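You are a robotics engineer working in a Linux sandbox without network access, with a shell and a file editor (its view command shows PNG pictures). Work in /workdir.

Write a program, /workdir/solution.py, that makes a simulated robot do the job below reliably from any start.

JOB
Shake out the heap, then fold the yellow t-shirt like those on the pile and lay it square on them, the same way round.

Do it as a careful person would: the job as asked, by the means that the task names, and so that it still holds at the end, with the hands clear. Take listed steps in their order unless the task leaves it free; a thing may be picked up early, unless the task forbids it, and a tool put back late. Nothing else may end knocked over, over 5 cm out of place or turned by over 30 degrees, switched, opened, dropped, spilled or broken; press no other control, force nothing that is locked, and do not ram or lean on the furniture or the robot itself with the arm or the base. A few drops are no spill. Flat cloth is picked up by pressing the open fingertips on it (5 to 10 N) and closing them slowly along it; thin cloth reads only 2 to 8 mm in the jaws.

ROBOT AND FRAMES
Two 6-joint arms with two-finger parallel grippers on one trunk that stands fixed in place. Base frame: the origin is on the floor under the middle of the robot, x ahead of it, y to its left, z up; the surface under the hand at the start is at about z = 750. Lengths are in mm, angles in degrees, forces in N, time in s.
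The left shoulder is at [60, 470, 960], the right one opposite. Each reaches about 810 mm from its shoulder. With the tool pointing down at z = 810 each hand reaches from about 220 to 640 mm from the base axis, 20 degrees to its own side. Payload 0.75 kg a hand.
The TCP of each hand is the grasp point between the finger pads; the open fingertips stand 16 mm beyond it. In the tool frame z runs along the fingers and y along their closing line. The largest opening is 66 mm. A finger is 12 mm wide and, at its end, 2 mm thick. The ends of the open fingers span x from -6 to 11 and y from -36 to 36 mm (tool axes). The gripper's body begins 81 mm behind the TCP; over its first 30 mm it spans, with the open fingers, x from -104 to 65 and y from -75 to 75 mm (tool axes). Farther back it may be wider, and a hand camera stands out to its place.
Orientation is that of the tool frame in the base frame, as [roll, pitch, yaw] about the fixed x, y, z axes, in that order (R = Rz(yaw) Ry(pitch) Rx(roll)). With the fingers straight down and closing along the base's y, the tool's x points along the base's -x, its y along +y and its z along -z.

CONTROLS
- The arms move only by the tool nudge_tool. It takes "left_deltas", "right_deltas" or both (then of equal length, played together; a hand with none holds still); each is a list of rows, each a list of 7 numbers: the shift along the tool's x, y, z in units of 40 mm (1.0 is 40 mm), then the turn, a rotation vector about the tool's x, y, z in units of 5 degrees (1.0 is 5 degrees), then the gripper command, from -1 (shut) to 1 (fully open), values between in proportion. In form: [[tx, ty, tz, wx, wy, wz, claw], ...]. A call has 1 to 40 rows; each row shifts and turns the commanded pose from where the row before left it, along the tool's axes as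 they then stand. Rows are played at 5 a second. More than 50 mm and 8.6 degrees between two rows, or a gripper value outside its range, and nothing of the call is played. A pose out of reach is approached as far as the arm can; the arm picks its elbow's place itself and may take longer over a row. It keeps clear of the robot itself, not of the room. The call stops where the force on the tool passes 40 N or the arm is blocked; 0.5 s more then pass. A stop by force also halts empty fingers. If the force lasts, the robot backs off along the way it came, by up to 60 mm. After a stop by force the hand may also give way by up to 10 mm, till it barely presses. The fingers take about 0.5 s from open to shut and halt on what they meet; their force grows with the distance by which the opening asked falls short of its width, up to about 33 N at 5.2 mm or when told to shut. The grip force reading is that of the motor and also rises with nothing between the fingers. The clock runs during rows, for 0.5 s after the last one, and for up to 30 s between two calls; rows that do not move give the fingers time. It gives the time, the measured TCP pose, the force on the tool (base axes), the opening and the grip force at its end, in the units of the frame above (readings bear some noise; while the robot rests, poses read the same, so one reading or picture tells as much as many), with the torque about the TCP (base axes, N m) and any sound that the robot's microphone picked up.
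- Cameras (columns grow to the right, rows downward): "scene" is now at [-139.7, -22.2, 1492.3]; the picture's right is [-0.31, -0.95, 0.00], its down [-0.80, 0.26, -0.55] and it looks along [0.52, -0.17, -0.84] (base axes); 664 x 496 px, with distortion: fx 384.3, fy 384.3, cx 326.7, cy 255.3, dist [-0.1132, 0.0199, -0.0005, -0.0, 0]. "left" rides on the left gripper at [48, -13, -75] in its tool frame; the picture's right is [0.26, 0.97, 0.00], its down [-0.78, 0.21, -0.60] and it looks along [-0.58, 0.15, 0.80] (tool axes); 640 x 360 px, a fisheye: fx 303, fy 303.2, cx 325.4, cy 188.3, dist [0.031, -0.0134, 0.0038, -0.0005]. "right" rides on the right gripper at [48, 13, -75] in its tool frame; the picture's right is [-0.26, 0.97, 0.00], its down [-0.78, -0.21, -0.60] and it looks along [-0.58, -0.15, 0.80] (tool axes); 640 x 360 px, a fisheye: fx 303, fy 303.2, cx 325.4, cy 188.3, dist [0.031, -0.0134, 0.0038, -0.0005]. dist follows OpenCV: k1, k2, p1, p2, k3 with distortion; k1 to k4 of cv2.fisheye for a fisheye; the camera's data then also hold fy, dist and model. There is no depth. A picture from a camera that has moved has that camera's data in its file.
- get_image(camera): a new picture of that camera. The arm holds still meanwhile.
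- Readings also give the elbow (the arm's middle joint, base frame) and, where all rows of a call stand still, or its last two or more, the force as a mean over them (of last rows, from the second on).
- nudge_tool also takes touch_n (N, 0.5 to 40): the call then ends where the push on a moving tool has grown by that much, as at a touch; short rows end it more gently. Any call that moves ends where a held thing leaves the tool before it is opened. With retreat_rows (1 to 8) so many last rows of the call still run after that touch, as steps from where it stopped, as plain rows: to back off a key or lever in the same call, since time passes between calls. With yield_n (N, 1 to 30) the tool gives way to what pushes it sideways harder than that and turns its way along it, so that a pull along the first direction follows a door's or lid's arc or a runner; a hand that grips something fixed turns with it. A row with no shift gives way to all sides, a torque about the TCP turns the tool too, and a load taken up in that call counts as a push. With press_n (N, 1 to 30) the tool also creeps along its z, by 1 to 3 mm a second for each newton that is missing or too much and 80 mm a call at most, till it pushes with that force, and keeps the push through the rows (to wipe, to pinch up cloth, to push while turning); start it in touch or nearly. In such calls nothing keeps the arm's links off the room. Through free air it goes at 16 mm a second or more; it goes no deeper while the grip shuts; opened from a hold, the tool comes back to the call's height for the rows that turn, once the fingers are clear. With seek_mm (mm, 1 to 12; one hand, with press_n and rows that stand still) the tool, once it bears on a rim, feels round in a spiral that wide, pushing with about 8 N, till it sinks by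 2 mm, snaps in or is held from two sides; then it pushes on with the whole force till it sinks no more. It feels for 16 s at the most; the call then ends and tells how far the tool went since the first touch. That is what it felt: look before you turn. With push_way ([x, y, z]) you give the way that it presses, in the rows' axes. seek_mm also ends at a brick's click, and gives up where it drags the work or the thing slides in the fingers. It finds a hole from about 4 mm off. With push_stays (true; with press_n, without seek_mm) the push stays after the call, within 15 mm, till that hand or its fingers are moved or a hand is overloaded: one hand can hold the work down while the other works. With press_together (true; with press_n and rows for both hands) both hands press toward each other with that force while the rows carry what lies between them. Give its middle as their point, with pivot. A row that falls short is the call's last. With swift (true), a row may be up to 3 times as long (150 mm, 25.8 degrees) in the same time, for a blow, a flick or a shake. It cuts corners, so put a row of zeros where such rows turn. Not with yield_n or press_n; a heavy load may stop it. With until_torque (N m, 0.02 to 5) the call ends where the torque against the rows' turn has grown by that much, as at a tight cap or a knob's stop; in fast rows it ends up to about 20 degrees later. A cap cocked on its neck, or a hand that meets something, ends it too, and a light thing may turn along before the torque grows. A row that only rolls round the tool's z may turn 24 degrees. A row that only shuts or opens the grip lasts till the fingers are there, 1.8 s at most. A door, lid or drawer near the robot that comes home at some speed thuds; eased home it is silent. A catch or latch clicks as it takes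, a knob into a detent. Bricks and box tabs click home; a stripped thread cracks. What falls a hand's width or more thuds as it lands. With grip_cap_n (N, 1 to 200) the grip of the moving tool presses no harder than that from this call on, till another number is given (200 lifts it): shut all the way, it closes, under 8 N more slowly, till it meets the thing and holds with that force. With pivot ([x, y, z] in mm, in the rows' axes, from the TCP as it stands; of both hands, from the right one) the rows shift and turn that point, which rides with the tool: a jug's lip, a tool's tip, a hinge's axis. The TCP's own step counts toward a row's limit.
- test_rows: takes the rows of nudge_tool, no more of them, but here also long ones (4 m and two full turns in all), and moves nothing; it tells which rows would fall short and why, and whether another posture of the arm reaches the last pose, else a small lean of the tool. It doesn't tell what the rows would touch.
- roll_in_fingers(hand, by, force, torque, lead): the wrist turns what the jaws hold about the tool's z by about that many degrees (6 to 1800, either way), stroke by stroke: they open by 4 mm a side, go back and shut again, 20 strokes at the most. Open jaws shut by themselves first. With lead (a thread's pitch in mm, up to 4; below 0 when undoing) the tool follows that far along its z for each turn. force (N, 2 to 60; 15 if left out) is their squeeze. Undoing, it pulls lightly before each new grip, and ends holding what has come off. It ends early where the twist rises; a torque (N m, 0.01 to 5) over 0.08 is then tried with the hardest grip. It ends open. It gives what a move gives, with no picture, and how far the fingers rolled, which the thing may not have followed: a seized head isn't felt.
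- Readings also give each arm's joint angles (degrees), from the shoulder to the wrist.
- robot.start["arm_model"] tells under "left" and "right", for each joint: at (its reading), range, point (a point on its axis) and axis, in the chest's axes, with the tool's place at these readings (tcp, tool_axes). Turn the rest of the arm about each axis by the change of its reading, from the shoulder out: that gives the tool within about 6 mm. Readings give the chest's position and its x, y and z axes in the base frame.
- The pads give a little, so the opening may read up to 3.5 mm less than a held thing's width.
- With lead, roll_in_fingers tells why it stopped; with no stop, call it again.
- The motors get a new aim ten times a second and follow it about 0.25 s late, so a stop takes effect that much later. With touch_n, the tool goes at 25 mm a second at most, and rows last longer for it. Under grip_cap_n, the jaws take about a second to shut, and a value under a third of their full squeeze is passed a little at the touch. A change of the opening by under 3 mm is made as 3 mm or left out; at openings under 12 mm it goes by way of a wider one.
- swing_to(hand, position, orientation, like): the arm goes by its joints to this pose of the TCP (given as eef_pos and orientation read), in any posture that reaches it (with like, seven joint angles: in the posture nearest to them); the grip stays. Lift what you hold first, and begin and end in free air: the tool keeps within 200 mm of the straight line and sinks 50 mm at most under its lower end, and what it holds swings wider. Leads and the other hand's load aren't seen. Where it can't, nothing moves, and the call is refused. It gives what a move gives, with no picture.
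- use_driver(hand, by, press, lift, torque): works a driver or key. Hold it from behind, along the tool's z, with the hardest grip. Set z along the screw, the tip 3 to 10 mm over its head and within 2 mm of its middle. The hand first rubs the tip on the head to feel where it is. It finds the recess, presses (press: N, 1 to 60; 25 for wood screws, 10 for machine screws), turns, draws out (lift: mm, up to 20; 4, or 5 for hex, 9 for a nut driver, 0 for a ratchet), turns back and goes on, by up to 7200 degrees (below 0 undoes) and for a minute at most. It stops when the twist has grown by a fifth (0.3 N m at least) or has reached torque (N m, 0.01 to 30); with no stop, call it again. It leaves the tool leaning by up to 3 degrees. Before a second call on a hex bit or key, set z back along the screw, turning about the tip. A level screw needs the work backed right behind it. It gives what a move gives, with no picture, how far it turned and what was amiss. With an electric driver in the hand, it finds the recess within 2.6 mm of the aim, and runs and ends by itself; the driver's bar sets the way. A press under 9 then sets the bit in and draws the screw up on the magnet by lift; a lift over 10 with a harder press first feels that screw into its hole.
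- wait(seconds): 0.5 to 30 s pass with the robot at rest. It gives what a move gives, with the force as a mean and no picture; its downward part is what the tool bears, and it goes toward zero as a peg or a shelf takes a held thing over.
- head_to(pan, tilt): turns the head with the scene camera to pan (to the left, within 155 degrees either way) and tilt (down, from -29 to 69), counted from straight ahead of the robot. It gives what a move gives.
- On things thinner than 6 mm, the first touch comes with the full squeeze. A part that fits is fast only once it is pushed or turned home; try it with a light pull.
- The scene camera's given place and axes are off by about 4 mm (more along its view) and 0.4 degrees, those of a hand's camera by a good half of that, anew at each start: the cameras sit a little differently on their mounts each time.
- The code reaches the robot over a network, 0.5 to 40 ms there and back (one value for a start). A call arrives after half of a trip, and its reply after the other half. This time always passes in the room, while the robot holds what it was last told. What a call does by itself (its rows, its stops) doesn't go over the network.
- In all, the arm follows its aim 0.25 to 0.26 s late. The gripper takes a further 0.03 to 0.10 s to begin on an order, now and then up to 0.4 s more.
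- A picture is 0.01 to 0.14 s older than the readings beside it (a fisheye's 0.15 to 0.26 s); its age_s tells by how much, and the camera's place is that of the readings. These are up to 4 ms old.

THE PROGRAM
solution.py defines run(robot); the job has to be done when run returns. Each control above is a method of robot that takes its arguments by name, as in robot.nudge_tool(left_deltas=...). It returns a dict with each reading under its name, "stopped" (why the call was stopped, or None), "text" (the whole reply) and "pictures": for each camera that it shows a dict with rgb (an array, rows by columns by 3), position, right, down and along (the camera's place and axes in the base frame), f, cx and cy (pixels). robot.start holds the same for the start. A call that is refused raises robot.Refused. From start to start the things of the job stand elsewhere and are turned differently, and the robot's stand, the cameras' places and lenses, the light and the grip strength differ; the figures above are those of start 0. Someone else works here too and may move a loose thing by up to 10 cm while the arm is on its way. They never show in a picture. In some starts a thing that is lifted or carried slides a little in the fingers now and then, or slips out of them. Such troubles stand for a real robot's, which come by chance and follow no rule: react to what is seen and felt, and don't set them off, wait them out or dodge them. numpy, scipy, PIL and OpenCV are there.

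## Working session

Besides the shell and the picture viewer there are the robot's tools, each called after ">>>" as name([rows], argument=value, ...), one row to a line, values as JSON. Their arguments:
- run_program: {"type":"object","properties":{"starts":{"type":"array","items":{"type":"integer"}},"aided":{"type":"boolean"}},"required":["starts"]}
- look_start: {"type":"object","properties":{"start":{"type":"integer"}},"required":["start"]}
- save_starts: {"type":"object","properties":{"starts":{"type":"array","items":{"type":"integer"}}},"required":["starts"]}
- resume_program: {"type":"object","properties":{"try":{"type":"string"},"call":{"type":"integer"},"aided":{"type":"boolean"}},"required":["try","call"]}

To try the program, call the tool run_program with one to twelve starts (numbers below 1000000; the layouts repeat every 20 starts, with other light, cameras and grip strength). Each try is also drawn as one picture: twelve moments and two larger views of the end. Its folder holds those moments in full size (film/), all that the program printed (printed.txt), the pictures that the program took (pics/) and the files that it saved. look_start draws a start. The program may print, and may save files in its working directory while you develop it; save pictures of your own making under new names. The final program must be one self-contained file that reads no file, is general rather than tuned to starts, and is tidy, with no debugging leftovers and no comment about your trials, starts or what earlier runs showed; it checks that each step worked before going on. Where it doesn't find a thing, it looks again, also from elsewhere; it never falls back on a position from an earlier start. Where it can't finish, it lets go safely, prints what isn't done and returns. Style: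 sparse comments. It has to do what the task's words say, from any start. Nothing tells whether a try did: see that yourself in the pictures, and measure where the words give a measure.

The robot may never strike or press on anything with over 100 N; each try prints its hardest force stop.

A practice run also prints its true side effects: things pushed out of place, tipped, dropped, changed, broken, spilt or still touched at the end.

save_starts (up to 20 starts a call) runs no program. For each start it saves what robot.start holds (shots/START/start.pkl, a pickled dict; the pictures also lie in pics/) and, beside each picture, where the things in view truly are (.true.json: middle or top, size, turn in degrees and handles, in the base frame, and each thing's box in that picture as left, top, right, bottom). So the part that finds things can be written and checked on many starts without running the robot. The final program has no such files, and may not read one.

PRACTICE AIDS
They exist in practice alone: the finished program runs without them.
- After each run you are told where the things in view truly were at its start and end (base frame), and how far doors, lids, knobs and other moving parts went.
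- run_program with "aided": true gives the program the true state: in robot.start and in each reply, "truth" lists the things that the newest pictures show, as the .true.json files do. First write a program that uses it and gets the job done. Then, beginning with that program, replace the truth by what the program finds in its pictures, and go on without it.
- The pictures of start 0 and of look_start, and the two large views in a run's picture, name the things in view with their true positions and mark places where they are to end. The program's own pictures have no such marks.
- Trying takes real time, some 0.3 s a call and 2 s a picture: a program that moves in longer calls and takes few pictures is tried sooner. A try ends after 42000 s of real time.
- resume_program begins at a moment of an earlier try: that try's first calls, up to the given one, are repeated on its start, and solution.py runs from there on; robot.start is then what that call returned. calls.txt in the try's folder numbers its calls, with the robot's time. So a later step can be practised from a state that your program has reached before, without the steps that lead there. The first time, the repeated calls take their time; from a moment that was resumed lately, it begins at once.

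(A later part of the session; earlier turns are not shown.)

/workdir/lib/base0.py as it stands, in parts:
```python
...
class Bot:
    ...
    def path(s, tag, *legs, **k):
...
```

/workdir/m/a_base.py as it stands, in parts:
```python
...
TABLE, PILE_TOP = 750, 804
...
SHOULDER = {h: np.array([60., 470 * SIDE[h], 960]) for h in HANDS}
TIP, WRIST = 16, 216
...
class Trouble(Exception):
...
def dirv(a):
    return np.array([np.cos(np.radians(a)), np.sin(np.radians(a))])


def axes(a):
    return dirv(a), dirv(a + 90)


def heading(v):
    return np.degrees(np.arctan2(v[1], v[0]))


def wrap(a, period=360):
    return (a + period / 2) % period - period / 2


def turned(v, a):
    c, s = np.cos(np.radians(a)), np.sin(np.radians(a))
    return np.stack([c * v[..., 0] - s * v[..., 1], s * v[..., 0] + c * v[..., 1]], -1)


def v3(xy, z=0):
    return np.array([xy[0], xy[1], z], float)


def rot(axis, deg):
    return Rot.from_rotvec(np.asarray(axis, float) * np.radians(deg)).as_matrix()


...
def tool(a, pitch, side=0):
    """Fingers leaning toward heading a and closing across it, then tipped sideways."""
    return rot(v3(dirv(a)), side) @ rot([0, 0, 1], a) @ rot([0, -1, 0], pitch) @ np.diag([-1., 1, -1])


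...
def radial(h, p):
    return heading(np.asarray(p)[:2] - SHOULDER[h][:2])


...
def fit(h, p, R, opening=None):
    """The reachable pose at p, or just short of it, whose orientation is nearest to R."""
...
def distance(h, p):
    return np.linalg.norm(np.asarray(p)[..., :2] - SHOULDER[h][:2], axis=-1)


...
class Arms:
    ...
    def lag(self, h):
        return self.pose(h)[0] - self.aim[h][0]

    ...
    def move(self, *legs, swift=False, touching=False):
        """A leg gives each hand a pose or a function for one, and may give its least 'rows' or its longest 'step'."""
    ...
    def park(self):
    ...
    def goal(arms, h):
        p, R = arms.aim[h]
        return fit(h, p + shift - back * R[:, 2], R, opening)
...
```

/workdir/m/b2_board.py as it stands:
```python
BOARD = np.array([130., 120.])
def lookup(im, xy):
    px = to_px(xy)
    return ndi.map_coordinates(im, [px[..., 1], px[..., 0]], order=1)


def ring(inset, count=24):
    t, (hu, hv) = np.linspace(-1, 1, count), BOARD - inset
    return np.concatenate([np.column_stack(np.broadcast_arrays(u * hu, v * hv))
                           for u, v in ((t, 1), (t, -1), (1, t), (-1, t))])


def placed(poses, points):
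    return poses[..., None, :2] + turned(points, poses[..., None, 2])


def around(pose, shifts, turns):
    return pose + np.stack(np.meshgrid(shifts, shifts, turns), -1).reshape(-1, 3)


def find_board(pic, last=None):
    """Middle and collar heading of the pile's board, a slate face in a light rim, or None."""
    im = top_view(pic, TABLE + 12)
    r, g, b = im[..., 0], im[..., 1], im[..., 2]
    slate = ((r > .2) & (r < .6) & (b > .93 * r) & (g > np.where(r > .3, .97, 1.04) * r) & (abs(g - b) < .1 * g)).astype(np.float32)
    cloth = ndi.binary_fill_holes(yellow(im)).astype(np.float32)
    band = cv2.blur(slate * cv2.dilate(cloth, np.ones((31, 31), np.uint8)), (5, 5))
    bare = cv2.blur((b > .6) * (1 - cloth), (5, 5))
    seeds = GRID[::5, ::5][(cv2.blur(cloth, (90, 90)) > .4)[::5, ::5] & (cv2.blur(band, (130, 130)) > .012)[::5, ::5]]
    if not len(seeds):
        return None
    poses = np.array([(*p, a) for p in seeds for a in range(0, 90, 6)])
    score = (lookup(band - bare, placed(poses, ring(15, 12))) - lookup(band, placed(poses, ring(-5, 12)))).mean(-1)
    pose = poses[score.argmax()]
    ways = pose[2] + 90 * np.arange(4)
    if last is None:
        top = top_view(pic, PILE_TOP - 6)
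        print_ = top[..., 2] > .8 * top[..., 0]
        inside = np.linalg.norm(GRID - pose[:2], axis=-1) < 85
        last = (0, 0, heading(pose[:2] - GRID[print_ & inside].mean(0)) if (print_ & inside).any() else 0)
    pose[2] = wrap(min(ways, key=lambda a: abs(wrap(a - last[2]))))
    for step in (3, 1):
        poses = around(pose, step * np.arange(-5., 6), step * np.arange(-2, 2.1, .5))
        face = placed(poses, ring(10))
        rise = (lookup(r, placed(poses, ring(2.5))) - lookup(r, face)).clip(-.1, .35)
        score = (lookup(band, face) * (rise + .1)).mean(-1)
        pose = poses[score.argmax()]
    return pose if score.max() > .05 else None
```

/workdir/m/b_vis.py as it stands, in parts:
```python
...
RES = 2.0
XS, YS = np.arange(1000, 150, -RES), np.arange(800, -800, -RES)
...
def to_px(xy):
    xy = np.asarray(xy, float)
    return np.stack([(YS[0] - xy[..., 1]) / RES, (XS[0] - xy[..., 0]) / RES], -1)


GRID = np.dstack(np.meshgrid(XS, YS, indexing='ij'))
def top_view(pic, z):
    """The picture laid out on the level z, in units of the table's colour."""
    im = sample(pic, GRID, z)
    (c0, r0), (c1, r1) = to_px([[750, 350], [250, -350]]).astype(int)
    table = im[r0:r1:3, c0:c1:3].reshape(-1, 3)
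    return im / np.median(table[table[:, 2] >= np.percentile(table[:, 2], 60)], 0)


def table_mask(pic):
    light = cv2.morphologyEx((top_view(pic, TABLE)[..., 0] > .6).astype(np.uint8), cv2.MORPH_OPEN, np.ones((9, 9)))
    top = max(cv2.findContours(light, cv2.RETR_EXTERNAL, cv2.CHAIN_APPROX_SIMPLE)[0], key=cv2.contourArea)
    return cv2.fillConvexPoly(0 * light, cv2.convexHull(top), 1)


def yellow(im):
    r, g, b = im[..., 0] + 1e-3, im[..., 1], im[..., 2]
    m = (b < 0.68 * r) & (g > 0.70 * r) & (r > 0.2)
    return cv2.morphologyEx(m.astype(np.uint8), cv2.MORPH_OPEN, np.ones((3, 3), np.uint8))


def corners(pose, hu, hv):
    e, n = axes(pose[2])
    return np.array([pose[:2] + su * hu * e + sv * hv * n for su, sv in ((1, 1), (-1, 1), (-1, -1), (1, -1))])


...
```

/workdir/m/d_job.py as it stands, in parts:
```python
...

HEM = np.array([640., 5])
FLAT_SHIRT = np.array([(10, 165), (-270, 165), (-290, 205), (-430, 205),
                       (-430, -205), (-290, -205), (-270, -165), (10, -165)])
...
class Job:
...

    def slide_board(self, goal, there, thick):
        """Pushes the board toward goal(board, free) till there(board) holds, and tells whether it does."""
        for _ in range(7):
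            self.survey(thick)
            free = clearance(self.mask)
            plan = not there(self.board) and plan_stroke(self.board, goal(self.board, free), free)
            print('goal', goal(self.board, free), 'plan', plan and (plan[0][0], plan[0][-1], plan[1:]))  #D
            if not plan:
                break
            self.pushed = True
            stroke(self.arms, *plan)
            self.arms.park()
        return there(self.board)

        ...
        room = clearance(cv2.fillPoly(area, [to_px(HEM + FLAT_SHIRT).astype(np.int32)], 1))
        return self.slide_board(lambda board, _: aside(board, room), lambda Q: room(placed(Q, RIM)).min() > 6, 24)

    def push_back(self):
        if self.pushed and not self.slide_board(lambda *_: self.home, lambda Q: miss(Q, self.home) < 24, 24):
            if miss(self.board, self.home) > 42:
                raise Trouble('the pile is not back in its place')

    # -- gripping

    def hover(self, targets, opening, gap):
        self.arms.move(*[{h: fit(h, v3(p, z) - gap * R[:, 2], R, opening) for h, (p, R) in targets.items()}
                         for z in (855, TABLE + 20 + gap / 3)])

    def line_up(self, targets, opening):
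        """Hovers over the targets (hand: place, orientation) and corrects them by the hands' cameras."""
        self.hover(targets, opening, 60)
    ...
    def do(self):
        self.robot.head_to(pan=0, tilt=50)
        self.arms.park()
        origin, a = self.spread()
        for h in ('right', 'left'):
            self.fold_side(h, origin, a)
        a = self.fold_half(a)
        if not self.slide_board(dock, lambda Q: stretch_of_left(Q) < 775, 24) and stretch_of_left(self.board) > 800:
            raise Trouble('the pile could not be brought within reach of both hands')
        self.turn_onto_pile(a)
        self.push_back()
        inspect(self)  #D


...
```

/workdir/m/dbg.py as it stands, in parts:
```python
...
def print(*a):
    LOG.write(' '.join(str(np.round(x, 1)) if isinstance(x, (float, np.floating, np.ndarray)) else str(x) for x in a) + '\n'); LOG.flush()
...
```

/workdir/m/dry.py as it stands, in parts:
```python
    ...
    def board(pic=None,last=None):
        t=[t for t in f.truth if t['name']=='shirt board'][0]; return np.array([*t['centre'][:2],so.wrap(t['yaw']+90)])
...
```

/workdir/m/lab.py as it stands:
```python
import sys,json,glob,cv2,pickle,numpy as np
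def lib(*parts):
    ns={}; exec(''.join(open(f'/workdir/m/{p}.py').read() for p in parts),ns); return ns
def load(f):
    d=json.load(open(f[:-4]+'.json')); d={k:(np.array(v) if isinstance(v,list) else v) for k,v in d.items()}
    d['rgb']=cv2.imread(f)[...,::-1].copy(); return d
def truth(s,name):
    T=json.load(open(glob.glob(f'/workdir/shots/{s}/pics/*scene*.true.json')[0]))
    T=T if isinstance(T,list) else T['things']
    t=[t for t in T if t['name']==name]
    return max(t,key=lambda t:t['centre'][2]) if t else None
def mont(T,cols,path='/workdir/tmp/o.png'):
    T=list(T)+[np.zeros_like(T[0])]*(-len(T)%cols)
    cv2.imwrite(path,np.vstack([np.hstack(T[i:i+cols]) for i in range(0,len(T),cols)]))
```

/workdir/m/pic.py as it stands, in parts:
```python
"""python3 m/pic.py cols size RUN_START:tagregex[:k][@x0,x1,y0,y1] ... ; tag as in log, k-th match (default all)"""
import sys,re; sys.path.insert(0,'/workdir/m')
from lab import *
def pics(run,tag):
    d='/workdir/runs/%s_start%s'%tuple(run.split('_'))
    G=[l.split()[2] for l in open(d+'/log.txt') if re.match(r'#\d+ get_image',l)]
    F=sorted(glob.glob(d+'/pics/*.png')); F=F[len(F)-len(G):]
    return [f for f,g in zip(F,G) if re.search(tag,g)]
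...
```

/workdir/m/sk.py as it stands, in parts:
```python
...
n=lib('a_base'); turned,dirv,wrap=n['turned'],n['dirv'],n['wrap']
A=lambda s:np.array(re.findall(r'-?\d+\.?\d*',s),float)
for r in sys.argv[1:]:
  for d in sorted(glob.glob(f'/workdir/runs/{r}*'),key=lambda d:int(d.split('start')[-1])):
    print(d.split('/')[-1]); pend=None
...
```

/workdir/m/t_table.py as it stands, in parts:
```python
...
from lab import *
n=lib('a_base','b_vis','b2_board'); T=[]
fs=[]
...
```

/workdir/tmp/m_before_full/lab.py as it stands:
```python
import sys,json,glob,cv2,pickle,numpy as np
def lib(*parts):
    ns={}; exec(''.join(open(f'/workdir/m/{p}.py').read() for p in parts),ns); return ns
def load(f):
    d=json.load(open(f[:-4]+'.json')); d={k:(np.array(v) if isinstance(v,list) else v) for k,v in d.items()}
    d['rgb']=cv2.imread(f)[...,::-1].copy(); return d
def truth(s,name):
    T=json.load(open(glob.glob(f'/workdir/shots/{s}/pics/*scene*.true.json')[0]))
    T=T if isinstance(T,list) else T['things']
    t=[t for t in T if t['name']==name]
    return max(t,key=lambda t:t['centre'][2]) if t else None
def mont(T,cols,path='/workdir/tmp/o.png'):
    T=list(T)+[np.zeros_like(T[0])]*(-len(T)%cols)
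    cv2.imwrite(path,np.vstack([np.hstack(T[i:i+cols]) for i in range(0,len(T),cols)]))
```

View /workdir/tmp/o.png

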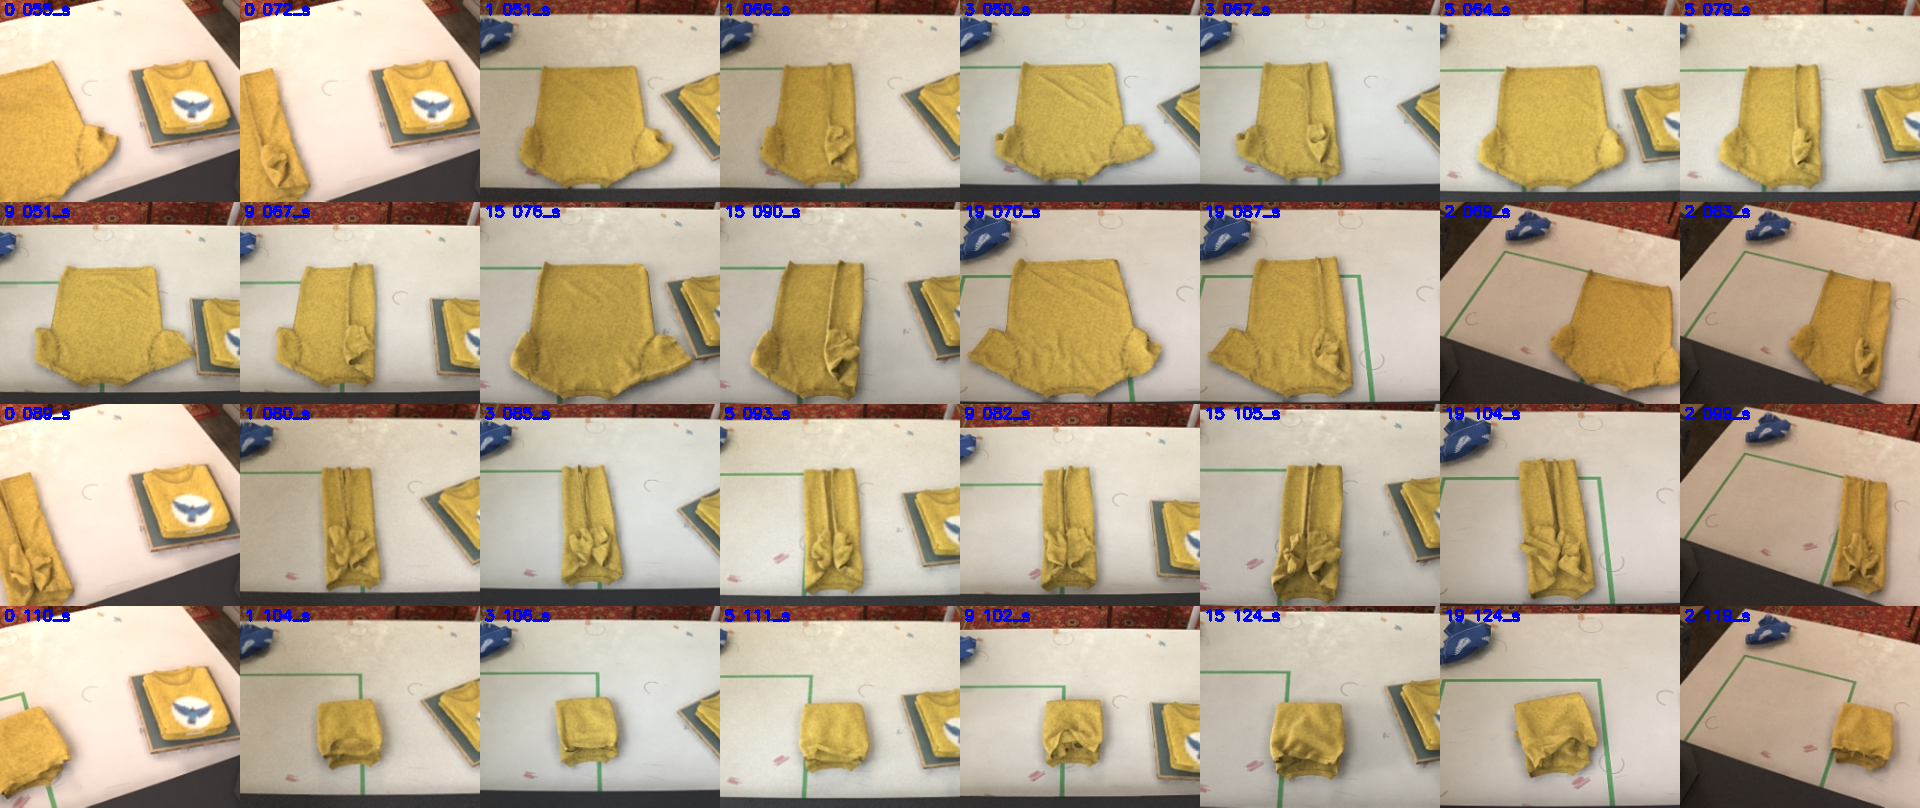

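```bash
cd /workdir; grep -c "^board None" runs/025_*/log.txt; grep -B3 -A3 "^board None" runs/025_start{0,2}/log.txt | cut -c1-170; python3 m/pic.py 4 480 '025_0,2:survey:1,2,3,4'
```

```text
runs/025_start0/log.txt:1
runs/025_start1/log.txt:0
runs/025_start12/log.txt:0
runs/025_start15/log.txt:0
runs/025_start18/log.txt:0
runs/025_start19/log.txt:0
runs/025_start2/log.txt:2
runs/025_start3/log.txt:0
runs/025_start5/log.txt:0
runs/025_start7/log.txt:0
runs/025_start8/log.txt:0
runs/025_start9/log.txt:0
runs/025_start0/log.txt-    r [286, -499, 1022] lag [-4, 1, -8] F [0, -1, -3] w 45.4 q [1, 87, -18]
runs/025_start0/log.txt-#24 get_image survey<slide_board<make_room.s dt 1 10:29 clock None stop None
runs/025_start0/log.txt-    T [[526, 169, 765], [499, -113, 752], [305, -184, 760], [249, 269, 771]] [368.0, 60.0, 756.0] 0.6 781.0
runs/025_start0/log.txt:board None true [ 400. -417.   -9.]
runs/025_start0/log.txt-#25 head_to survey<slide_board<make_room dt 3 10:29 clock 27.8 stop None
runs/025_start0/log.txt-#26 get_image survey<slide_board<make_room.s dt 1 10:29 clock None stop None
runs/025_start0/log.txt-    T [[526, 169, 765], [499, -113, 752], [305, -184, 760], [249, 269, 771]] [368.0, 60.0, 756.0] 0.6 781.0
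--
runs/025_start2/log.txt-    r [288, -501, 1022] lag [-2, -1, -8] F [0, 0, -5] w 44.3 q [1, 87, -19]
runs/025_start2/log.txt-#35 get_image survey<slide_board<make_room.s dt 1 10:33 clock None stop None
runs/025_start2/log.txt-    T [[556, 185, 766], [463, -100, 753], [295, -89, 758], [282, 356, 760]] [359.0, 128.0, 756.0] 0.6 781.0
runs/025_start2/log.txt:board None true [ 453. -347.  -31.]
runs/025_start2/log.txt-#36 head_to survey<slide_board<make_room dt 3 10:33 clock 39.1 stop None
runs/025_start2/log.txt-#37 get_image survey<slide_board<make_room.s dt 1 10:33 clock None stop None
runs/025_start2/log.txt-    T [[556, 185, 766], [463, -100, 753], [295, -89, 758], [282, 356, 760]] [359.0, 128.0, 756.0] 0.6 781.0
runs/025_start2/log.txt:board None true [ 453. -347.  -31.]
runs/025_start2/log.txt-#38 head_to survey<slide_board<make_room dt 3 10:33 clock 40.7 stop None
runs/025_start2/log.txt-#39 get_image survey<slide_board<make_room.s dt 2 10:33 clock None stop None
runs/025_start2/log.txt-    T [[556, 185, 766], [463, -100, 753], [295, -89, 758], [282, 356, 760]] [359.0, 128.0, 756.0] 0.6 781.0
```

View /workdir/tmp/o.png

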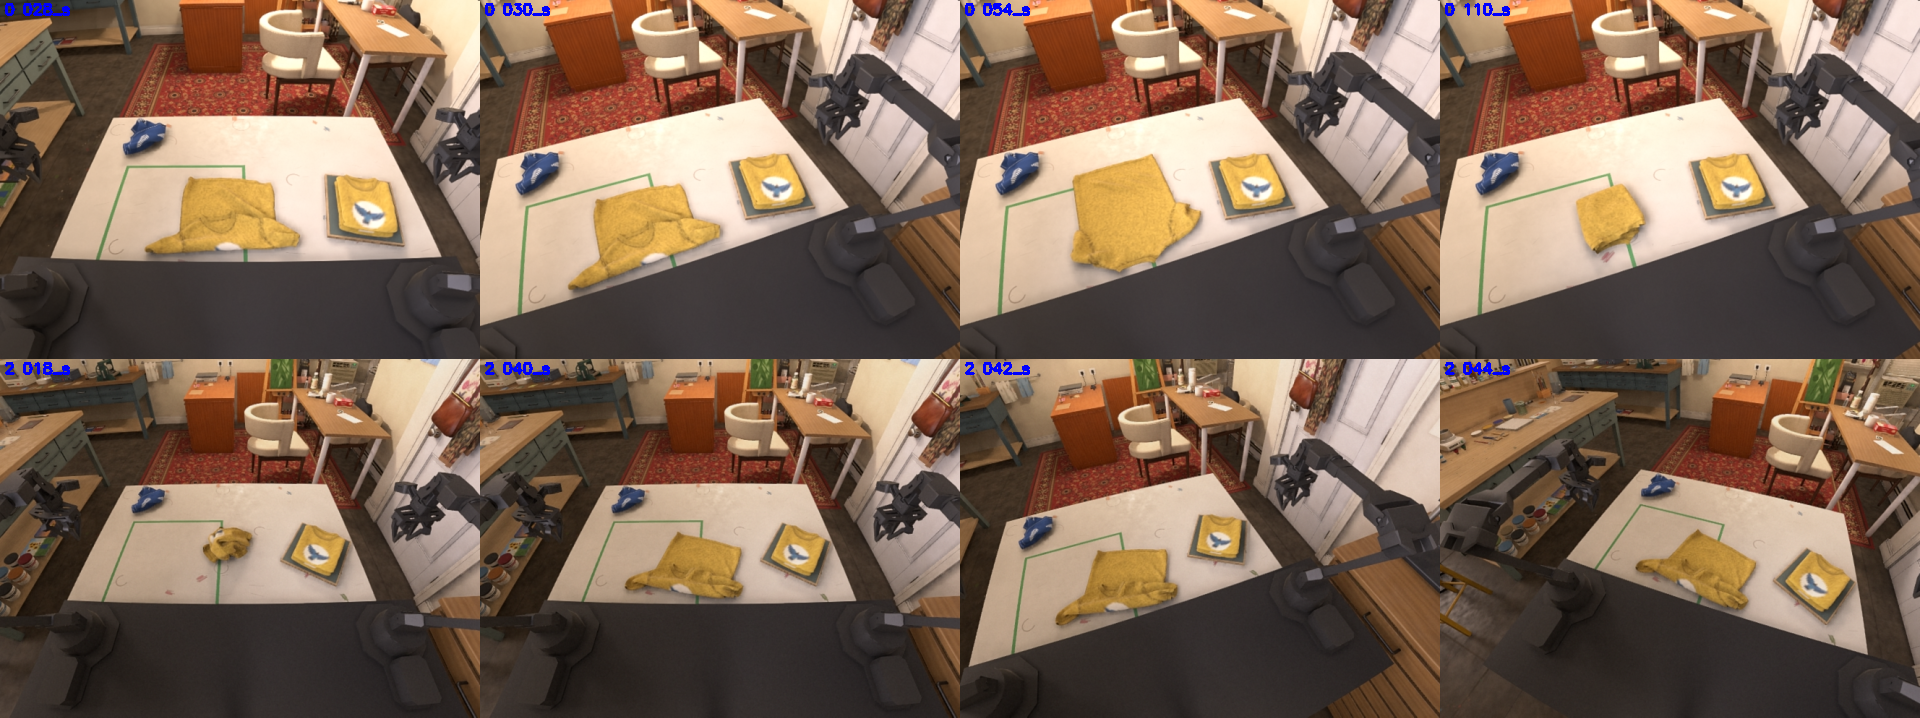

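```bash
cd /workdir; python3 - <<'E'
s=open('m/b2_board.py').read()
old=s[s.index("def find_board"):]
new='''def find_board(pic, last=None):
    """Middle and collar heading of the pile's board, a slate face in a light rim, or None."""
    im = top_view(pic, TABLE + 12)
    r, g, b = im[..., 0], im[..., 1], im[..., 2]
    slate = (r > .2) & (r < .6) & (b > .93 * r) & (g > np.where(r > .3, .97, 1.04) * r) & (abs(g - b) < .1 * g)
    cloth = ndi.binary_fill_holes(yellow(im)).astype(np.float32)
    band = cv2.blur((slate & (GRID[..., 0] > 215)) * cv2.dilate(cloth, np.ones((31, 31), np.uint8)), (5, 5))
    bare = cv2.blur((b > .6) * (1 - cloth), (5, 5))
    seeds = GRID[::5, ::5][((cv2.blur(cloth, (90, 90)) > .4) & (cv2.blur(band, (130, 130)) > .012))[::5, ::5]]
    poses = np.array([(*p, a) for p in seeds for a in range(0, 90, 6)]).reshape(-1, 3)
    score = (lookup(band - bare, placed(poses, ring(15, 12))) - lookup(band, placed(poses, ring(-5, 12)))).mean(-1)
    top = top_view(pic, PILE_TOP - 6)
    while len(poses) and score.max() > 0:
        pose = poses[score.argmax()].copy()
        score[np.linalg.norm(poses[:, :2] - pose[:2], axis=1) < 60] = 0
        motif = GRID[(top[..., 2] > .8 * top[..., 0]) & (np.linalg.norm(GRID - pose[:2], axis=-1) < 85)]
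        if last is None and len(motif) < 200:
            continue
        collar = heading(pose[:2] - motif.mean(0)) if last is None else last[2]
        pose[2] = wrap(collar + wrap(pose[2] - collar, 90))
        for step in (3, 1):
            near = around(pose, step * np.arange(-5., 6), step * np.arange(-2, 2.1, .5))
            face = placed(near, ring(10))
            rise = (lookup(r, placed(near, ring(2.5))) - lookup(r, face)).clip(-.1, .35)
            rim = (lookup(band, face) * (rise + .1)).mean(-1)
            pose = near[rim.argmax()]
        print('rim', round(rim.max() * 1000))  #D
        if rim.max() > .05:
            return pose
    return None
'''
open('m/b2_board.py','w').write(s.replace(old,new))
E
cat > m/t_board2.py <<'E'
import sys,re,time; sys.path.insert(0,'/workdir/m')
from pic import *
n=lib('a_base','b_vis','b2_board'); R=[]; n['print']=lambda *a:R.append(a[1])
for d in sorted(sum([glob.glob(f'/workdir/runs/{r}*') for r in sys.argv[1:]],[])):
    run=d.split('/')[-1].replace('start',''); F=pics(run,'^survey')
    Tr=[np.array(re.findall(r'-?\d+\.?\d*',l.split('true')[1]),float) for l in open(d+'/log.txt') if l.startswith('board')]
    last=None; out=[]; t=time.time()
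    for f,tr in zip(F,Tr):
        R.clear(); b=n['find_board'](load(f),last); last=b if b is not None else last
        out.append(f'{R} '+('NONE' if b is None else ','.join('%d'%x for x in (b-tr if len(tr)==3 else b))))
    print(run,'%.1fs'%((time.time()-t)/len(F)),' | '.join(out))
E
python3 m/t_board2.py 025
```

```text
025_0 0.1s [173] -2,-4,0 | [35, 170] -2,-5,0 | [153] -2,-3,0 | [163] -2,-3,0 | [154] -2,-3,0 | [170] -2,-1,0 | [170] -2,-1,0 | [143] -2,-3,0
025_1 0.1s [165] 1,-3,0 | [167] 1,-3,0 | [181] 1,-3,0 | [166] 1,-3,0 | [193] 1,-3,0 | [174] 1,-3,0 | [148] 1,-3,0
025_12 0.1s [185] 1,-3,0 | [172] 2,-3,0 | [172] 2,-3,0 | [168] 2,-3,0 | [171] 2,-3,0 | [171] 2,-3,0 | [171] 2,-3,0 | [171] 2,-3,0
025_15 0.1s [168] -7,-6,0 | [184] -8,-6,-1 | [183] -8,-7,0 | [190] -8,-7,0 | [194] -8,-7,0 | [189] -8,-7,0 | [190] -8,-5,0 | [176] -7,-6,0 | [168] -8,-6,0 | [187] -8,-6,0 | [186] -8,-6,0 | [164] -8,-6,0
025_18 0.1s [168] 7,3,0 | [169] 7,4,0 | [171] 7,4,0 | [172] 7,4,0 | [167] 7,4,0 | [168] 7,4,0 | [169] 7,4,0
025_19 0.1s [212] 6,-11,0 | [211] 6,-11,0 | [214] 6,-11,0 | [211] 6,-11,0 | [220] 6,-9,0 | [203] 5,-9,0 | [200] 5,-9,0 | [195] 5,-9,0 | [201] 5,-11,0
025_2 0.2s [181] 3,-4,0 | [166] 4,-5,0 | [31, 165] 4,-5,0 | [36, 149] 2,-5,0 | [198] 5,-5,0 | [226] 5,-5,0 | [204] 5,-5,0 | [161] 5,-7,0
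025_3 0.2s [171] 6,4,0 | [172] 6,5,0 | [178] 6,4,0 | [171] 6,4,0 | [165] 5,4,0 | [159] 5,4,0 | [162] 7,4,0
025_5 0.1s [172] -3,-6,0 | [171] -3,-6,0 | [176] -3,-6,0 | [178] -3,-6,0 | [174] -3,-6,0 | [177] -3,-6,0 | [169] -2,-5,0 | [156] -2,-5,0 | [152] -3,-6,0 | [173] -2,-5,0 | [172] -2,-6,0 | [164] -3,-6,0 | [168] -3,-7,0 | [166] -2,-6,0
025_7 0.2s [153] -8,2,0 | [153] -8,2,0 | [153] -8,2,0 | [153] -8,2,0 | [153] -8,2,0 | [154] -8,2,0 | [153] -8,2,0
025_8 0.2s [164] 3,-4,0 | [162] 3,-4,0 | [165] 3,-4,0 | [164] 3,-4,0 | [164] 3,-4,0 | [162] 3,-4,0 | [165] 3,-4,0
025_9 0.2s [160] -5,1,0 | [156] -5,1,0 | [165] -5,1,0 | [158] -5,1,0 | [164] -4,1,0 | [161] -4,1,0 | [156] -5,1,0
```

```bash
cd /workdir; sed -i 's/if rim.max() > .05:/if rim.max() > .08:/; /print(.rim., round/d' m/b2_board.py; cat > m/c_push.py <<'E'


# ---------------------------------------------------------------- sliding the board

RIM = np.array([(x, y) for x in (-1, -.5, 0, .5, 1) for y in (-1, -.5, 0, .5, 1) if max(abs(x), abs(y)) == 1]) * BOARD
FINGERS = np.array([(-24., -36), (-24, 0), (-24, 36)])
WAYS = [('right', 14), ('right', 0), ('right', 25), ('right', 38), ('left', 14), ('left', 38), ('left', 48)]


def compose(p, d):
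    return np.concatenate([placed(p, d[..., None, :2])[..., 0, :], p[..., 2:] + d[..., 2:]], -1)


def stroke_table():
    """Contact points with their edge's normal, and the board's motion every 10 mm, in the board's frame."""
    contacts, motions = [], []
    for edge in range(4):
        e, n = axes(90 * edge)
        for along in np.linspace(-80, 80, 11):
            a = np.degrees(-along / 20000) * 10 * np.arange(28)
            contacts.append([*(along * n - BOARD[edge % 2] * e), 90 * edge])
            motions.append(np.column_stack([np.cumsum([[0, 0], *turned(10 * e, (a[1:] + a[:-1]) / 2)], 0), a]))
    return np.array(contacts)[:, None], np.array(motions)


CONTACTS, MOTIONS = stroke_table()


def clearance(mask):
    d = ndi.distance_transform_edt(mask == 0) * RES if mask.any() else np.full(mask.shape, 999.)

    def at(xy):
        c = np.round(to_px(xy)).astype(int)
        return d[c[..., 1].clip(0, d.shape[0] - 1), c[..., 0].clip(0, d.shape[1] - 1)]
    return at


def can_push(h, K, pitch):
    w = K[..., :2] - turned(np.array([WRIST * np.sin(np.radians(pitch)), 0]), K[..., 2]) - SHOULDER[h][:2]
    z = TABLE + WRIST * np.cos(np.radians(pitch)) - SHOULDER[h][2]
    d = np.sqrt((w ** 2).sum(-1) + z * z)
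    ahead = np.cos(np.radians(K[..., 2]))
    clear = K[..., 0] - (24 + 1.6 * pitch) * ahead > 226 + 30 * (1 - abs(ahead))
    return clear & (d < 575) & (d > 200) & (np.arcsin(z / d) + np.arccos(np.minimum(d / 606, 1)) > .24)


def strokes_from(pose, off_cloth, on_table):
    """The board's and the hand's poses along every stroke, and which of WAYS can go that far (-1: none)."""
    Q = compose(pose, MOTIONS)
    K = compose(Q, CONTACTS)
    rim, fingers = placed(Q, RIM), placed(K[:, :1], FINGERS)
    ok = (off_cloth(fingers).min(-1) > 14) & (on_table(fingers).min(-1) > 6)
    for room, least in ((off_cloth(rim), 10), (on_table(rim), 20), (rim[..., 0], 200)):
        ok = ok & (room.min(-1) >= min(room[0, 0].min(), least))
    way = np.full(ok.shape, -1)
    for i, (h, pitch) in reversed(list(enumerate(WAYS))):
        way[np.logical_and.accumulate(ok & can_push(h, K, pitch), 1)] = i
    return Q, K, way


def plan_stroke(pose, cost, *room):
    """The next stroke toward a cheaper pose, looking two strokes ahead, or None."""
    Q, K, way = strokes_from(pose, *room)
    now = np.where(way >= 0, cost(Q), np.inf)
    now[:, 0] = np.inf
    value = now.copy()
    for i, j in np.argwhere(now[:, ::2] < np.inf) * [1, 2] if now.min() > 10 else []:
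        Q2, _, way2 = strokes_from(Q[i, j], *room)
        value[i, j] = min(now[i, j], cost(Q2[way2 >= 0]).min(initial=np.inf) + 9 + .04 * now[i, j])
    i, j = np.unravel_index(np.argmin(value), value.shape)
    return (K[i, :j + 1], *WAYS[way[i, j]]) if value[i, j] < cost(pose) - 3 else None


def stroke(arms, K, h, pitch):
    """Pushes the board's edge with both fingertips along the poses K."""
    flip = rot([0, 0, 1], 180 * (abs(wrap(K[0, 2] - radial(h, K[0]))) > 95))

    def at(k, back, z):
        pose = v3(k[:2] - back * dirv(k[2]), z), tool(k[2], pitch) @ flip, 66
        return {h: fit(h, *pose)} if z > 900 else {h: pose, 'step': 46 if z > 770 else 25}
    arms.move(at(K[0], 24, 930), at(K[0], 24, 790), {}, at(K[0], 24, 752),
              *[at(k, 5, 752) for k in [*K[:-1:2], K[-1]]], {})
    behind = -arms.lag(h)[:2] @ dirv(K[-1, 2])
    if behind > 4:
        arms.move(at(K[-1], 5 - min(behind, 20), 752))
    arms.move(at(K[-1], 24, 760), at(K[-1], 34, 930))
    arms.park()


def miss(Q, goal):
    return np.hypot(np.linalg.norm(Q[..., :2] - goal[:2], axis=-1), 1.5 * (Q[..., 2] - goal[2]))


def stretch_of_left(Q):
    """How far the left hand has to reach to lay the shirt on a board."""
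    return distance('left', placed(Q, np.array([[140., 70], [-20, 70]]))).max(-1)


def awkwardness(Q):
    """How far a board is from where both hands can lay the shirt on it."""
    return (1.5 * np.maximum(stretch_of_left(Q) - 764, 0) + np.maximum(382 - Q[..., 0], 0)
            + 2 * np.maximum(Q[..., 2] - 24, 0))
E
python3 - <<'E'
s=open('/workdir/m/d_job.py').read()
old=s[s.index("    def slide_board"):s.index("    # -- gripping")]
new='''    def slide_board(self, cost, there):
        """Pushes the board toward lower cost till there(board) holds, and tells whether it does."""
        for _ in range(7):
            self.survey(24)
            room = clearance(self.mask), clearance(1 - table_mask(self.pic))
            plan = not there(self.board) and plan_stroke(self.board, cost, *room)
            print('goal', self.home, 'plan', plan and (plan[0][0].round(), plan[0][-1].round(), plan[1:]))  #D
            if not plan:
                break
            self.pushed = True
            stroke(self.arms, *plan)
        return there(self.board)

    def make_room(self):
        area = np.zeros(GRID.shape[:2], np.uint8)
        room = clearance(cv2.fillPoly(area, [to_px(HEM + FLAT_SHIRT).astype(np.int32)], 1))

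        def cost(Q):
            return np.maximum(20 - room(placed(Q, RIM)), 0).sum(-1) * 2 + .1 * (awkwardness(Q) + miss(Q, self.home))
        return self.slide_board(cost, lambda Q: room(placed(Q, RIM)).min() > 4)

    def bring_near(self):
        self.slide_board(lambda Q: awkwardness(Q) + .05 * miss(Q, self.home), lambda Q: awkwardness(Q) < 24)
        if stretch_of_left(self.board) > 805:
            raise Trouble('the pile could not be brought within reach of both hands')

    def push_back(self):
        if self.pushed:
            self.slide_board(lambda Q: miss(Q, self.home), lambda Q: miss(Q, self.home) < 22)
            if miss(self.board, self.home) > 44:
                raise Trouble('the pile is not back in its place')

'''
s=s.replace(old,new)
s=s.replace('''        if not self.slide_board(dock, lambda Q: stretch_of_left(Q) < 775, 24) and stretch_of_left(self.board) > 800:
            raise Trouble('the pile could not be brought within reach of both hands')
''','''        self.bring_near()
''')
s=s.replace("HEM = np.array([640., 5])","HEM = np.array([632., 5])")
open('/workdir/m/d_job.py','w').write(s)
E
cat > m/t_plan.py <<'E'
import sys,time; sys.path.insert(0,'/workdir/m')
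from lab import *
globals().update(lib('a_base','b_vis','b2_board','c_push','d_job'))
import types
ns=lib('a_base','b_vis','b2_board','c_push','d_job'); ns['print']=lambda *a:None
def poly(P):
    return cv2.fillPoly(np.zeros(GRID.shape[:2],np.uint8),[to_px(P).astype(np.int32)],1)
rng=np.random.default_rng(int(sys.argv[1]) if len(sys.argv)>1 else 0)
for s in range(20):
    if s==10: continue
    t=truth(s,'shirt board'); b=np.array([*t['centre'][:2],wrap(t['yaw']+90)]); hp=np.array(truth(s,'t-shirt')['centre'][:2])
    nap=truth(s,'napkin')
    c=sorted(glob.glob(f'/workdir/runs/*_start{s}/pics/00[1-4]_scene.png')) or glob.glob(f'/workdir/shots/{s}/pics/*scene.png')
    tm=table_mask(load(c[-1])); edge=YS[np.where(tm[to_px([500,0])[1].astype(int)])[0].max()]
    table=poly(np.array([[215,edge],[215,edge+1200],[920,edge+1200],[920,edge]]))
    st={'b':b.copy(),'mask':poly(hp+np.array([105*dirv(a) for a in range(0,360,20)])),'log':[]}
    job=ns['Job'].__new__(ns['Job']); job.pushed=False; job.home=b.copy(); job.arms=None; job.pic=None
    def survey(th): job.board=st['b'].copy(); job.mask=st['mask']
    job.survey=survey; ns['table_mask']=lambda p:table
    def stroke(arms,K,h,p):
        b=st['b']; d=K[-1,2]-K[0,2]; st['b']=np.r_[K[-1,:2]+turned(b[:2]-K[0,:2],d)+rng.normal(0,6,2),b[2]+d*.93+rng.normal(0,2)]
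        st['log'].append('%s%d>%s'%(h[0],p,','.join('%d'%x for x in st['b'])))
    ns['stroke']=stroke; t0=time.time()
    ok=job.make_room(); st['log'].append('ROOM' if ok else 'NOROOM')
    st['mask']=poly(corners(np.array([398,rng.uniform(-12,14),rng.uniform(0,8)]),116,97))
    try:
        job.bring_near(); st['log'].append('DOCK %d'%stretch_of_left(st['b'])); st['mask']=0*table
        job.push_back(); st['log'].append('HOME %d'%miss(st['b'],b))
    except ns['Trouble'] as e: st['log'].append('!!! '+str(e))
    print(s,b.round(),int(edge),' '.join(st['log']),'%.0fs'%(time.time()-t0))
E
python3 m/t_plan.py
```

```text
0 [ 400. -417.   -9.] -634 ROOM r14>395,-247,11 DOCK 772 r14>398,-408,-8 HOME 8 0s
1 [ 457. -375.   25.] -632 ROOM r14>404,-254,14 DOCK 773 r14>449,-383,24 HOME 11 0s
2 [ 427. -331.  -31.] -536 r14>450,-346,-23 ROOM r0>401,-333,-10 r14>403,-352,-10 r14>395,-255,11 DOCK 778 r14>390,-376,-9 r14>410,-317,-21 r14>424,-326,-23 HOME 11 2s
3 [ 419. -434.   29.] -622 ROOM r14>396,-311,4 r14>388,-253,15 DOCK 762 r14>461,-412,25 r0>418,-442,28 HOME 8 1s
4 [ 455. -352.   25.] -578 ROOM r14>421,-278,29 DOCK 763 r14>449,-353,22 HOME 7 1s
5 [ 435. -306.   -3.] -532 r14>428,-325,2 ROOM r14>429,-238,10 r0>376,-245,11 DOCK 758 r14>390,-308,7 r0>422,-309,1 HOME 14 2s
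6 [ 497. -311.  -27.] -516 r14>485,-326,-20 ROOM r0>382,-307,-10 r14>390,-219,1 DOCK 773 r14>399,-281,0 r0>503,-310,-23 HOME 8 2s
7 [ 371. -382.   16.] -672 ROOM r0>440,-358,26 r14>402,-261,22 DOCK 758 r14>424,-372,4 r14>380,-374,6 HOME 18 2s
8 [ 467. -337.   -3.] -634 ROOM r0>407,-340,7 r14>396,-266,17 DOCK 771 r14>457,-243,19 r0>476,-336,-1 HOME 10 2s
9 [ 382. -352.   -4.] -574 ROOM r14>380,-320,-5 r14>376,-246,2 r0>418,-240,12 DOCK 777 r14>421,-353,-5 r14>388,-364,-1 HOME 14 1s
11 [ 423. -391.   10.] -574 ROOM r14>396,-262,16 DOCK 771 r14>423,-399,10 HOME 9 1s
12 [ 418. -234.   27.] -530 r14>447,-321,13 ROOM r14>426,-264,18 r0>409,-271,20 DOCK 776 r14>413,-262,18 r14>403,-244,26 HOME 18 2s
13 [ 470. -339.   23.] -516 ROOM r14>422,-247,28 DOCK 742 r14>470,-338,21 HOME 1 1s
14 [ 382. -438.   10.] -734 ROOM r14>380,-307,-5 r14>367,-239,5 DOCK 764 r14>381,-434,5 HOME 7 1s
15 [ 484. -300.   30.] -536 r14>504,-341,24 ROOM r14>470,-279,18 r14>466,-251,22 r14>472,-249,19 r14>466,-236,19 DOCK 787 r14>486,-301,28 HOME 3 2s
16 [ 493. -348.  -14.] -534 ROOM r0>411,-330,-9 r14>404,-253,10 r0>385,-243,9 DOCK 768 r14>389,-324,-6 r0>497,-349,-17 HOME 6 1s
17 [ 407. -327.    3.] -572 ROOM r14>380,-242,15 DOCK 747 r14>395,-322,10 HOME 16 0s
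18 [ 503. -329.  -17.] -522 ROOM r14>491,-352,-15 r0>401,-319,-13 r14>375,-326,-11 r14>358,-243,10 DOCK 751 r14>403,-369,27 r0>528,-335,5 r14>545,-277,-9 r0>540,-327,-2 HOME 42 3s
19 [ 401. -466.   -1.] -742 ROOM r14>389,-240,9 DOCK 769 r14>399,-456,-2 HOME 10 1s
```

```bash
cd /workdir; python3 - <<'E'
s=open('/workdir/m/c_push.py').read()
s=s.replace("+ 9 + .04 * now[i, j])","+ 15 + .04 * now[i, j])").replace("if now.min() > 10 else","if now.min() > 15 else").replace("cost(pose) - 3","cost(pose) - 6")
s=s.replace('''    return (1.5 * np.maximum(stretch_of_left(Q) - 764, 0) + np.maximum(382 - Q[..., 0], 0)
            + 2 * np.maximum(Q[..., 2] - 24, 0))''','''    return 1.5 * (np.maximum(stretch_of_left(Q) - 766, 0) + np.maximum(386 - Q[..., 0], 0)
                  + np.maximum(Q[..., 2] - 24, 0))''')
open('/workdir/m/c_push.py','w').write(s)
s=open('/workdir/m/d_job.py').read()
s=s.replace("lambda Q: awkwardness(Q) < 24)","lambda Q: stretch_of_left(Q) < 786)")
open('/workdir/m/d_job.py','w').write(s)
E
for k in 1 2 3 4 5 6; do python3 m/t_plan.py $k > tmp/p$k.txt & done; wait; cat tmp/p1.txt; cat tmp/p[1-6].txt | awk '{n=gsub(/>/,">"); s+=n; c++; if(n>7||/!!!|NOROOM|HOME [34]|DOCK (79|8)/)print} END{print s/c}'
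```

```text
0 [ 400. -417.   -9.] -634 ROOM r14>394,-256,14 DOCK 769 r14>406,-418,-4 HOME 9 0s
1 [ 457. -375.   25.] -632 ROOM r14>410,-272,23 DOCK 768 r14>453,-375,24 HOME 3 0s
2 [ 427. -331.  -31.] -536 r14>453,-346,-26 ROOM r0>395,-319,-11 r14>382,-250,5 DOCK 783 r14>378,-309,-7 r0>449,-330,-20 r14>442,-318,-23 r0>431,-346,-27 HOME 17 7s
3 [ 419. -434.   29.] -622 ROOM r14>383,-299,-2 r14>380,-229,6 DOCK 762 r14>418,-431,17 HOME 18 5s
4 [ 455. -352.   25.] -578 ROOM r14>417,-253,22 DOCK 761 r14>452,-349,22 HOME 5 0s
5 [ 435. -306.   -3.] -532 r14>427,-337,3 ROOM r14>403,-258,19 DOCK 764 r14>418,-312,3 HOME 20 5s
6 [ 497. -311.  -27.] -516 r14>486,-331,-21 ROOM r0>392,-297,-13 r14>376,-337,-7 r14>382,-236,2 DOCK 780 r14>374,-270,-3 r14>371,-251,-5 r14>376,-225,-5 r0>524,-281,-30 r0>493,-318,-23 HOME 9 8s
7 [ 371. -382.   16.] -672 ROOM r0>440,-345,29 r14>405,-256,22 DOCK 755 r14>441,-378,20 r0>382,-398,10 HOME 21 5s
8 [ 467. -337.   -3.] -634 ROOM r14>452,-238,16 DOCK 785 r0>468,-343,1 HOME 9 2s
9 [ 382. -352.   -4.] -574 ROOM r14>364,-228,11 DOCK 738 r14>370,-365,1 HOME 19 1s
11 [ 423. -391.   10.] -574 ROOM r14>391,-261,14 DOCK 772 r14>419,-389,7 HOME 5 2s
12 [ 418. -234.   27.] -530 r14>450,-333,14 ROOM r14>437,-277,26 DOCK 780 r14>418,-235,26 HOME 1 3s
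13 [ 470. -339.   23.] -516 ROOM r14>430,-272,30 DOCK 761 r14>456,-339,24 HOME 13 2s
14 [ 382. -438.   10.] -734 ROOM r0>477,-418,27 r14>409,-277,25 DOCK 765 r14>451,-426,6 r0>394,-435,8 HOME 12 4s
15 [ 484. -300.   30.] -536 r14>506,-344,25 ROOM r14>452,-249,24 DOCK 773 r14>473,-299,32 HOME 11 4s
16 [ 493. -348.  -14.] -534 ROOM r0>389,-310,-7 r14>383,-235,5 DOCK 770 r14>376,-334,-3 r0>480,-350,-26 HOME 21 4s
17 [ 407. -327.    3.] -572 ROOM r14>403,-267,16 DOCK 777 r14>407,-314,8 HOME 14 2s
18 [ 503. -329.  -17.] -522 ROOM r14>493,-348,-15 r0>407,-331,-11 r14>418,-236,0 r0>375,-240,5 DOCK 771 r14>372,-301,-5 r0>392,-305,-8 r0>497,-332,-19 HOME 7 3s
19 [ 401. -466.   -1.] -742 ROOM r14>390,-263,6 r14>390,-241,5 DOCK 779 r14>380,-458,-3 r0>391,-455,-7 HOME 16 1s
1 [ 457. -375.   25.] -632 ROOM r14>410,-272,23 DOCK 768 r14>453,-375,24 HOME 3 0s
6 [ 497. -311.  -27.] -516 r14>486,-331,-21 ROOM r0>392,-297,-13 r14>376,-337,-7 r14>382,-236,2 DOCK 780 r14>374,-270,-3 r14>371,-251,-5 r14>376,-225,-5 r0>524,-281,-30 r0>493,-318,-23 HOME 9 8s
9 [ 382. -352.   -4.] -574 ROOM r14>380,-246,5 DOCK 779 r14>379,-352,-2 HOME 3 2s
14 [ 382. -438.   10.] -734 ROOM r0>466,-406,30 r14>388,-278,24 DOCK 758 r14>424,-427,5 r14>385,-438,11 HOME 4 2s
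18 [ 503. -329.  -17.] -522 ROOM r14>510,-209,8 !!! the pile could not be brought within reach of both hands 1s
8 [ 467. -337.   -3.] -634 ROOM r0>403,-335,1 r14>401,-255,12 DOCK 779 r14>412,-334,-1 r14>469,-336,-5 HOME 4 7s
8 [ 467. -337.   -3.] -634 ROOM r14>462,-236,16 r14>482,-273,23 r14>461,-243,27 DOCK 767 r0>494,-341,6 HOME 31 8s
18 [ 503. -329.  -17.] -522 ROOM r14>508,-338,-11 r14>507,-350,-7 r0>489,-228,20 r0>485,-202,22 DOCK 765 r0>529,-319,10 !!! the pile is not back in its place 9s
5 [ 435. -306.   -3.] -532 r14>435,-332,6 ROOM r14>413,-250,10 r0>390,-261,13 DOCK 775 r0>427,-252,8 r14>433,-308,0 HOME 4 6s
3.45614
```

```bash
cd /workdir; cat > m/t_tilt.py <<'E'
import sys,re; sys.path.insert(0,'/workdir/m')
from pic import *
n=lib('a_base','b_vis','b2_board')
for s in (0,1,2,3,5,9,12,15,19):
    d=f'/workdir/runs/025_start{s}'; L=open(d+'/log.txt').read().split('\n')
    F=sorted(glob.glob(d+'/pics/*.png')); F=F[len(F)-sum(bool(re.match(r'#\d+ get_image',l)) for l in L):]
    k=0; tip={}; out={'l':[],'r':[]}; board=None
    for l in L:
        m=re.match(r'    ([lr]) \[(.*?)\]',l)
        if m: tip[m[1]]=np.array(m[2].split(','),float)
        if re.match(r'#\d+ get_image',l):
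            f=F[k]; k+=1; g=l.split()[2]
            if g.startswith('survey'): scene=load(f); board=n['find_board'](scene,board)
            if g.startswith('take_tips'):
                th=8 if 'shake' in g else 24
                pic=load(f); off=n['hand_offset'](pic,tip[g[-1]],*n['edge_points'](scene,n['shirt_mask'](scene,board,750+th/2),th,pic['position']))
                out[g[-1]].append(g.split('<')[1][:2]+' %.1f,%.1f'%tuple(off[3:5]))
        m=re.match(r'   align (\w)\w+ \[(.*)\]',l)
        if m: out[m[1]].append(g.split('<')[1][5:7]+' %s,%s'%tuple(m[2].split()[3:5]))
    for h in 'lr': print(s,h,' | '.join(out[h]))
E
python3 m/t_tilt.py
```

```text
0 l ha -0.3,-0.6 | sh -4.5,1.0 | si -0.9,-3.7 | si -1.6,-0.9 | ha -1.5,-0.9 | on -2.1,1.5
0 r ha 0.7,0.8 | sh 0.4,0.2 | si 1.1,0. | si -0.5,-1.4 | ha 1.,0.5 | on 2.,2.2
1 l ha -0.3,-0.5 | sh -0.2,-0.7 | si -0.2,-0.8 | si 0.8,0.7 | ha -1.7,-0.2 | on 0.7,1.2
1 r ha 2.4,1.4 | sh 0.0,0.5 | si -2.2,1.1 | si -2.4,-2. | ha -0.8,1. | on -0.7,1.8
2 l ha -1.0,0.2 | sh -0.7,-0.4 | si 1.4,1.1 | si -2.7,-1.5 | ha -0.9,-0.2
2 r ha 2.5,-0.0 | sh 1.5,-1.2 | si 0.5,-1.4 | si 1.,-2.1 | ha 0.6,-1.1
3 l ha 0.3,-2.3 | sh -4.2,-0.0 | si -0.9,-0.1 | si -1.5,-2.2 | ha -0.2,-0.8 | on -3.3,-0.4
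3 r ha 0.0,0.0 | sh 5.0,0.1 | si 1.8,-1.5 | si 1.2,-0.9 | ha 1.8,-0.9 | on 3.7,4.6
5 l ha 0.0,0.0 | sh -1.1,0.3 | si -0.9,-2.1 | si -1.5,0.9 | ha -0.7,2.4 | on -2.,2.4
5 r ha -0.2,0.1 | sh 1.2,0.5 | si -2.1,0.3 | si -1.6,-2. | ha -0.7,1.5 | on 1.2,2.1
9 l ha 1.0,0.4 | sh 0.4,0.5 | si 0.5,-4.1 | si 1.8,2.7 | ha 1.2,2.7 | on 3.4,1.7
9 r ha 2.1,0.5 | sh 6.2,2.8 | si 1.1,1.4 | si 1.1,2.5 | ha 1.2,1.1 | on 2.9,2.6
12 l ha 0.5,0.3 | sh 4.0,-1.7 | ha 0.0,0.0 | sh 0.0,0.0 | sh 0.0,0.0 | sh -0.9,-0.0 | sh 0.6,0.1
12 r ha -0.1,0.6 | sh -1.5,0.2 | ha -0.5,1.0 | sh -0.6,0.2 | sh -0.7,0.3 | sh -1.0,0.1 | sh -0.8,0.3
15 l ha 2.6,0.7 | sh -1.7,1.0 | si 1.7,-0.3 | si -0.4,1.5 | ha -0.6,2.3 | on -1.4,6.9
15 r ha -0.9,-0.1 | sh 0.3,0.2 | si 0.5,0.4 | si -0.1,1.4 | ha 1.5,0.6 | on 2.3,3.2
19 l ha 0.0,0.0 | sh -0.8,0.0 | si -1.8,-6.8 | si -2.2,-2. | ha -2.3,-2. | on -2.,2.4
19 r ha 0.5,-0.5 | sh 2.0,-0.1 | si 1.2,-1.1 | si 2.3,0.8 | ha 0.,0. | on 3.3,0.2
```

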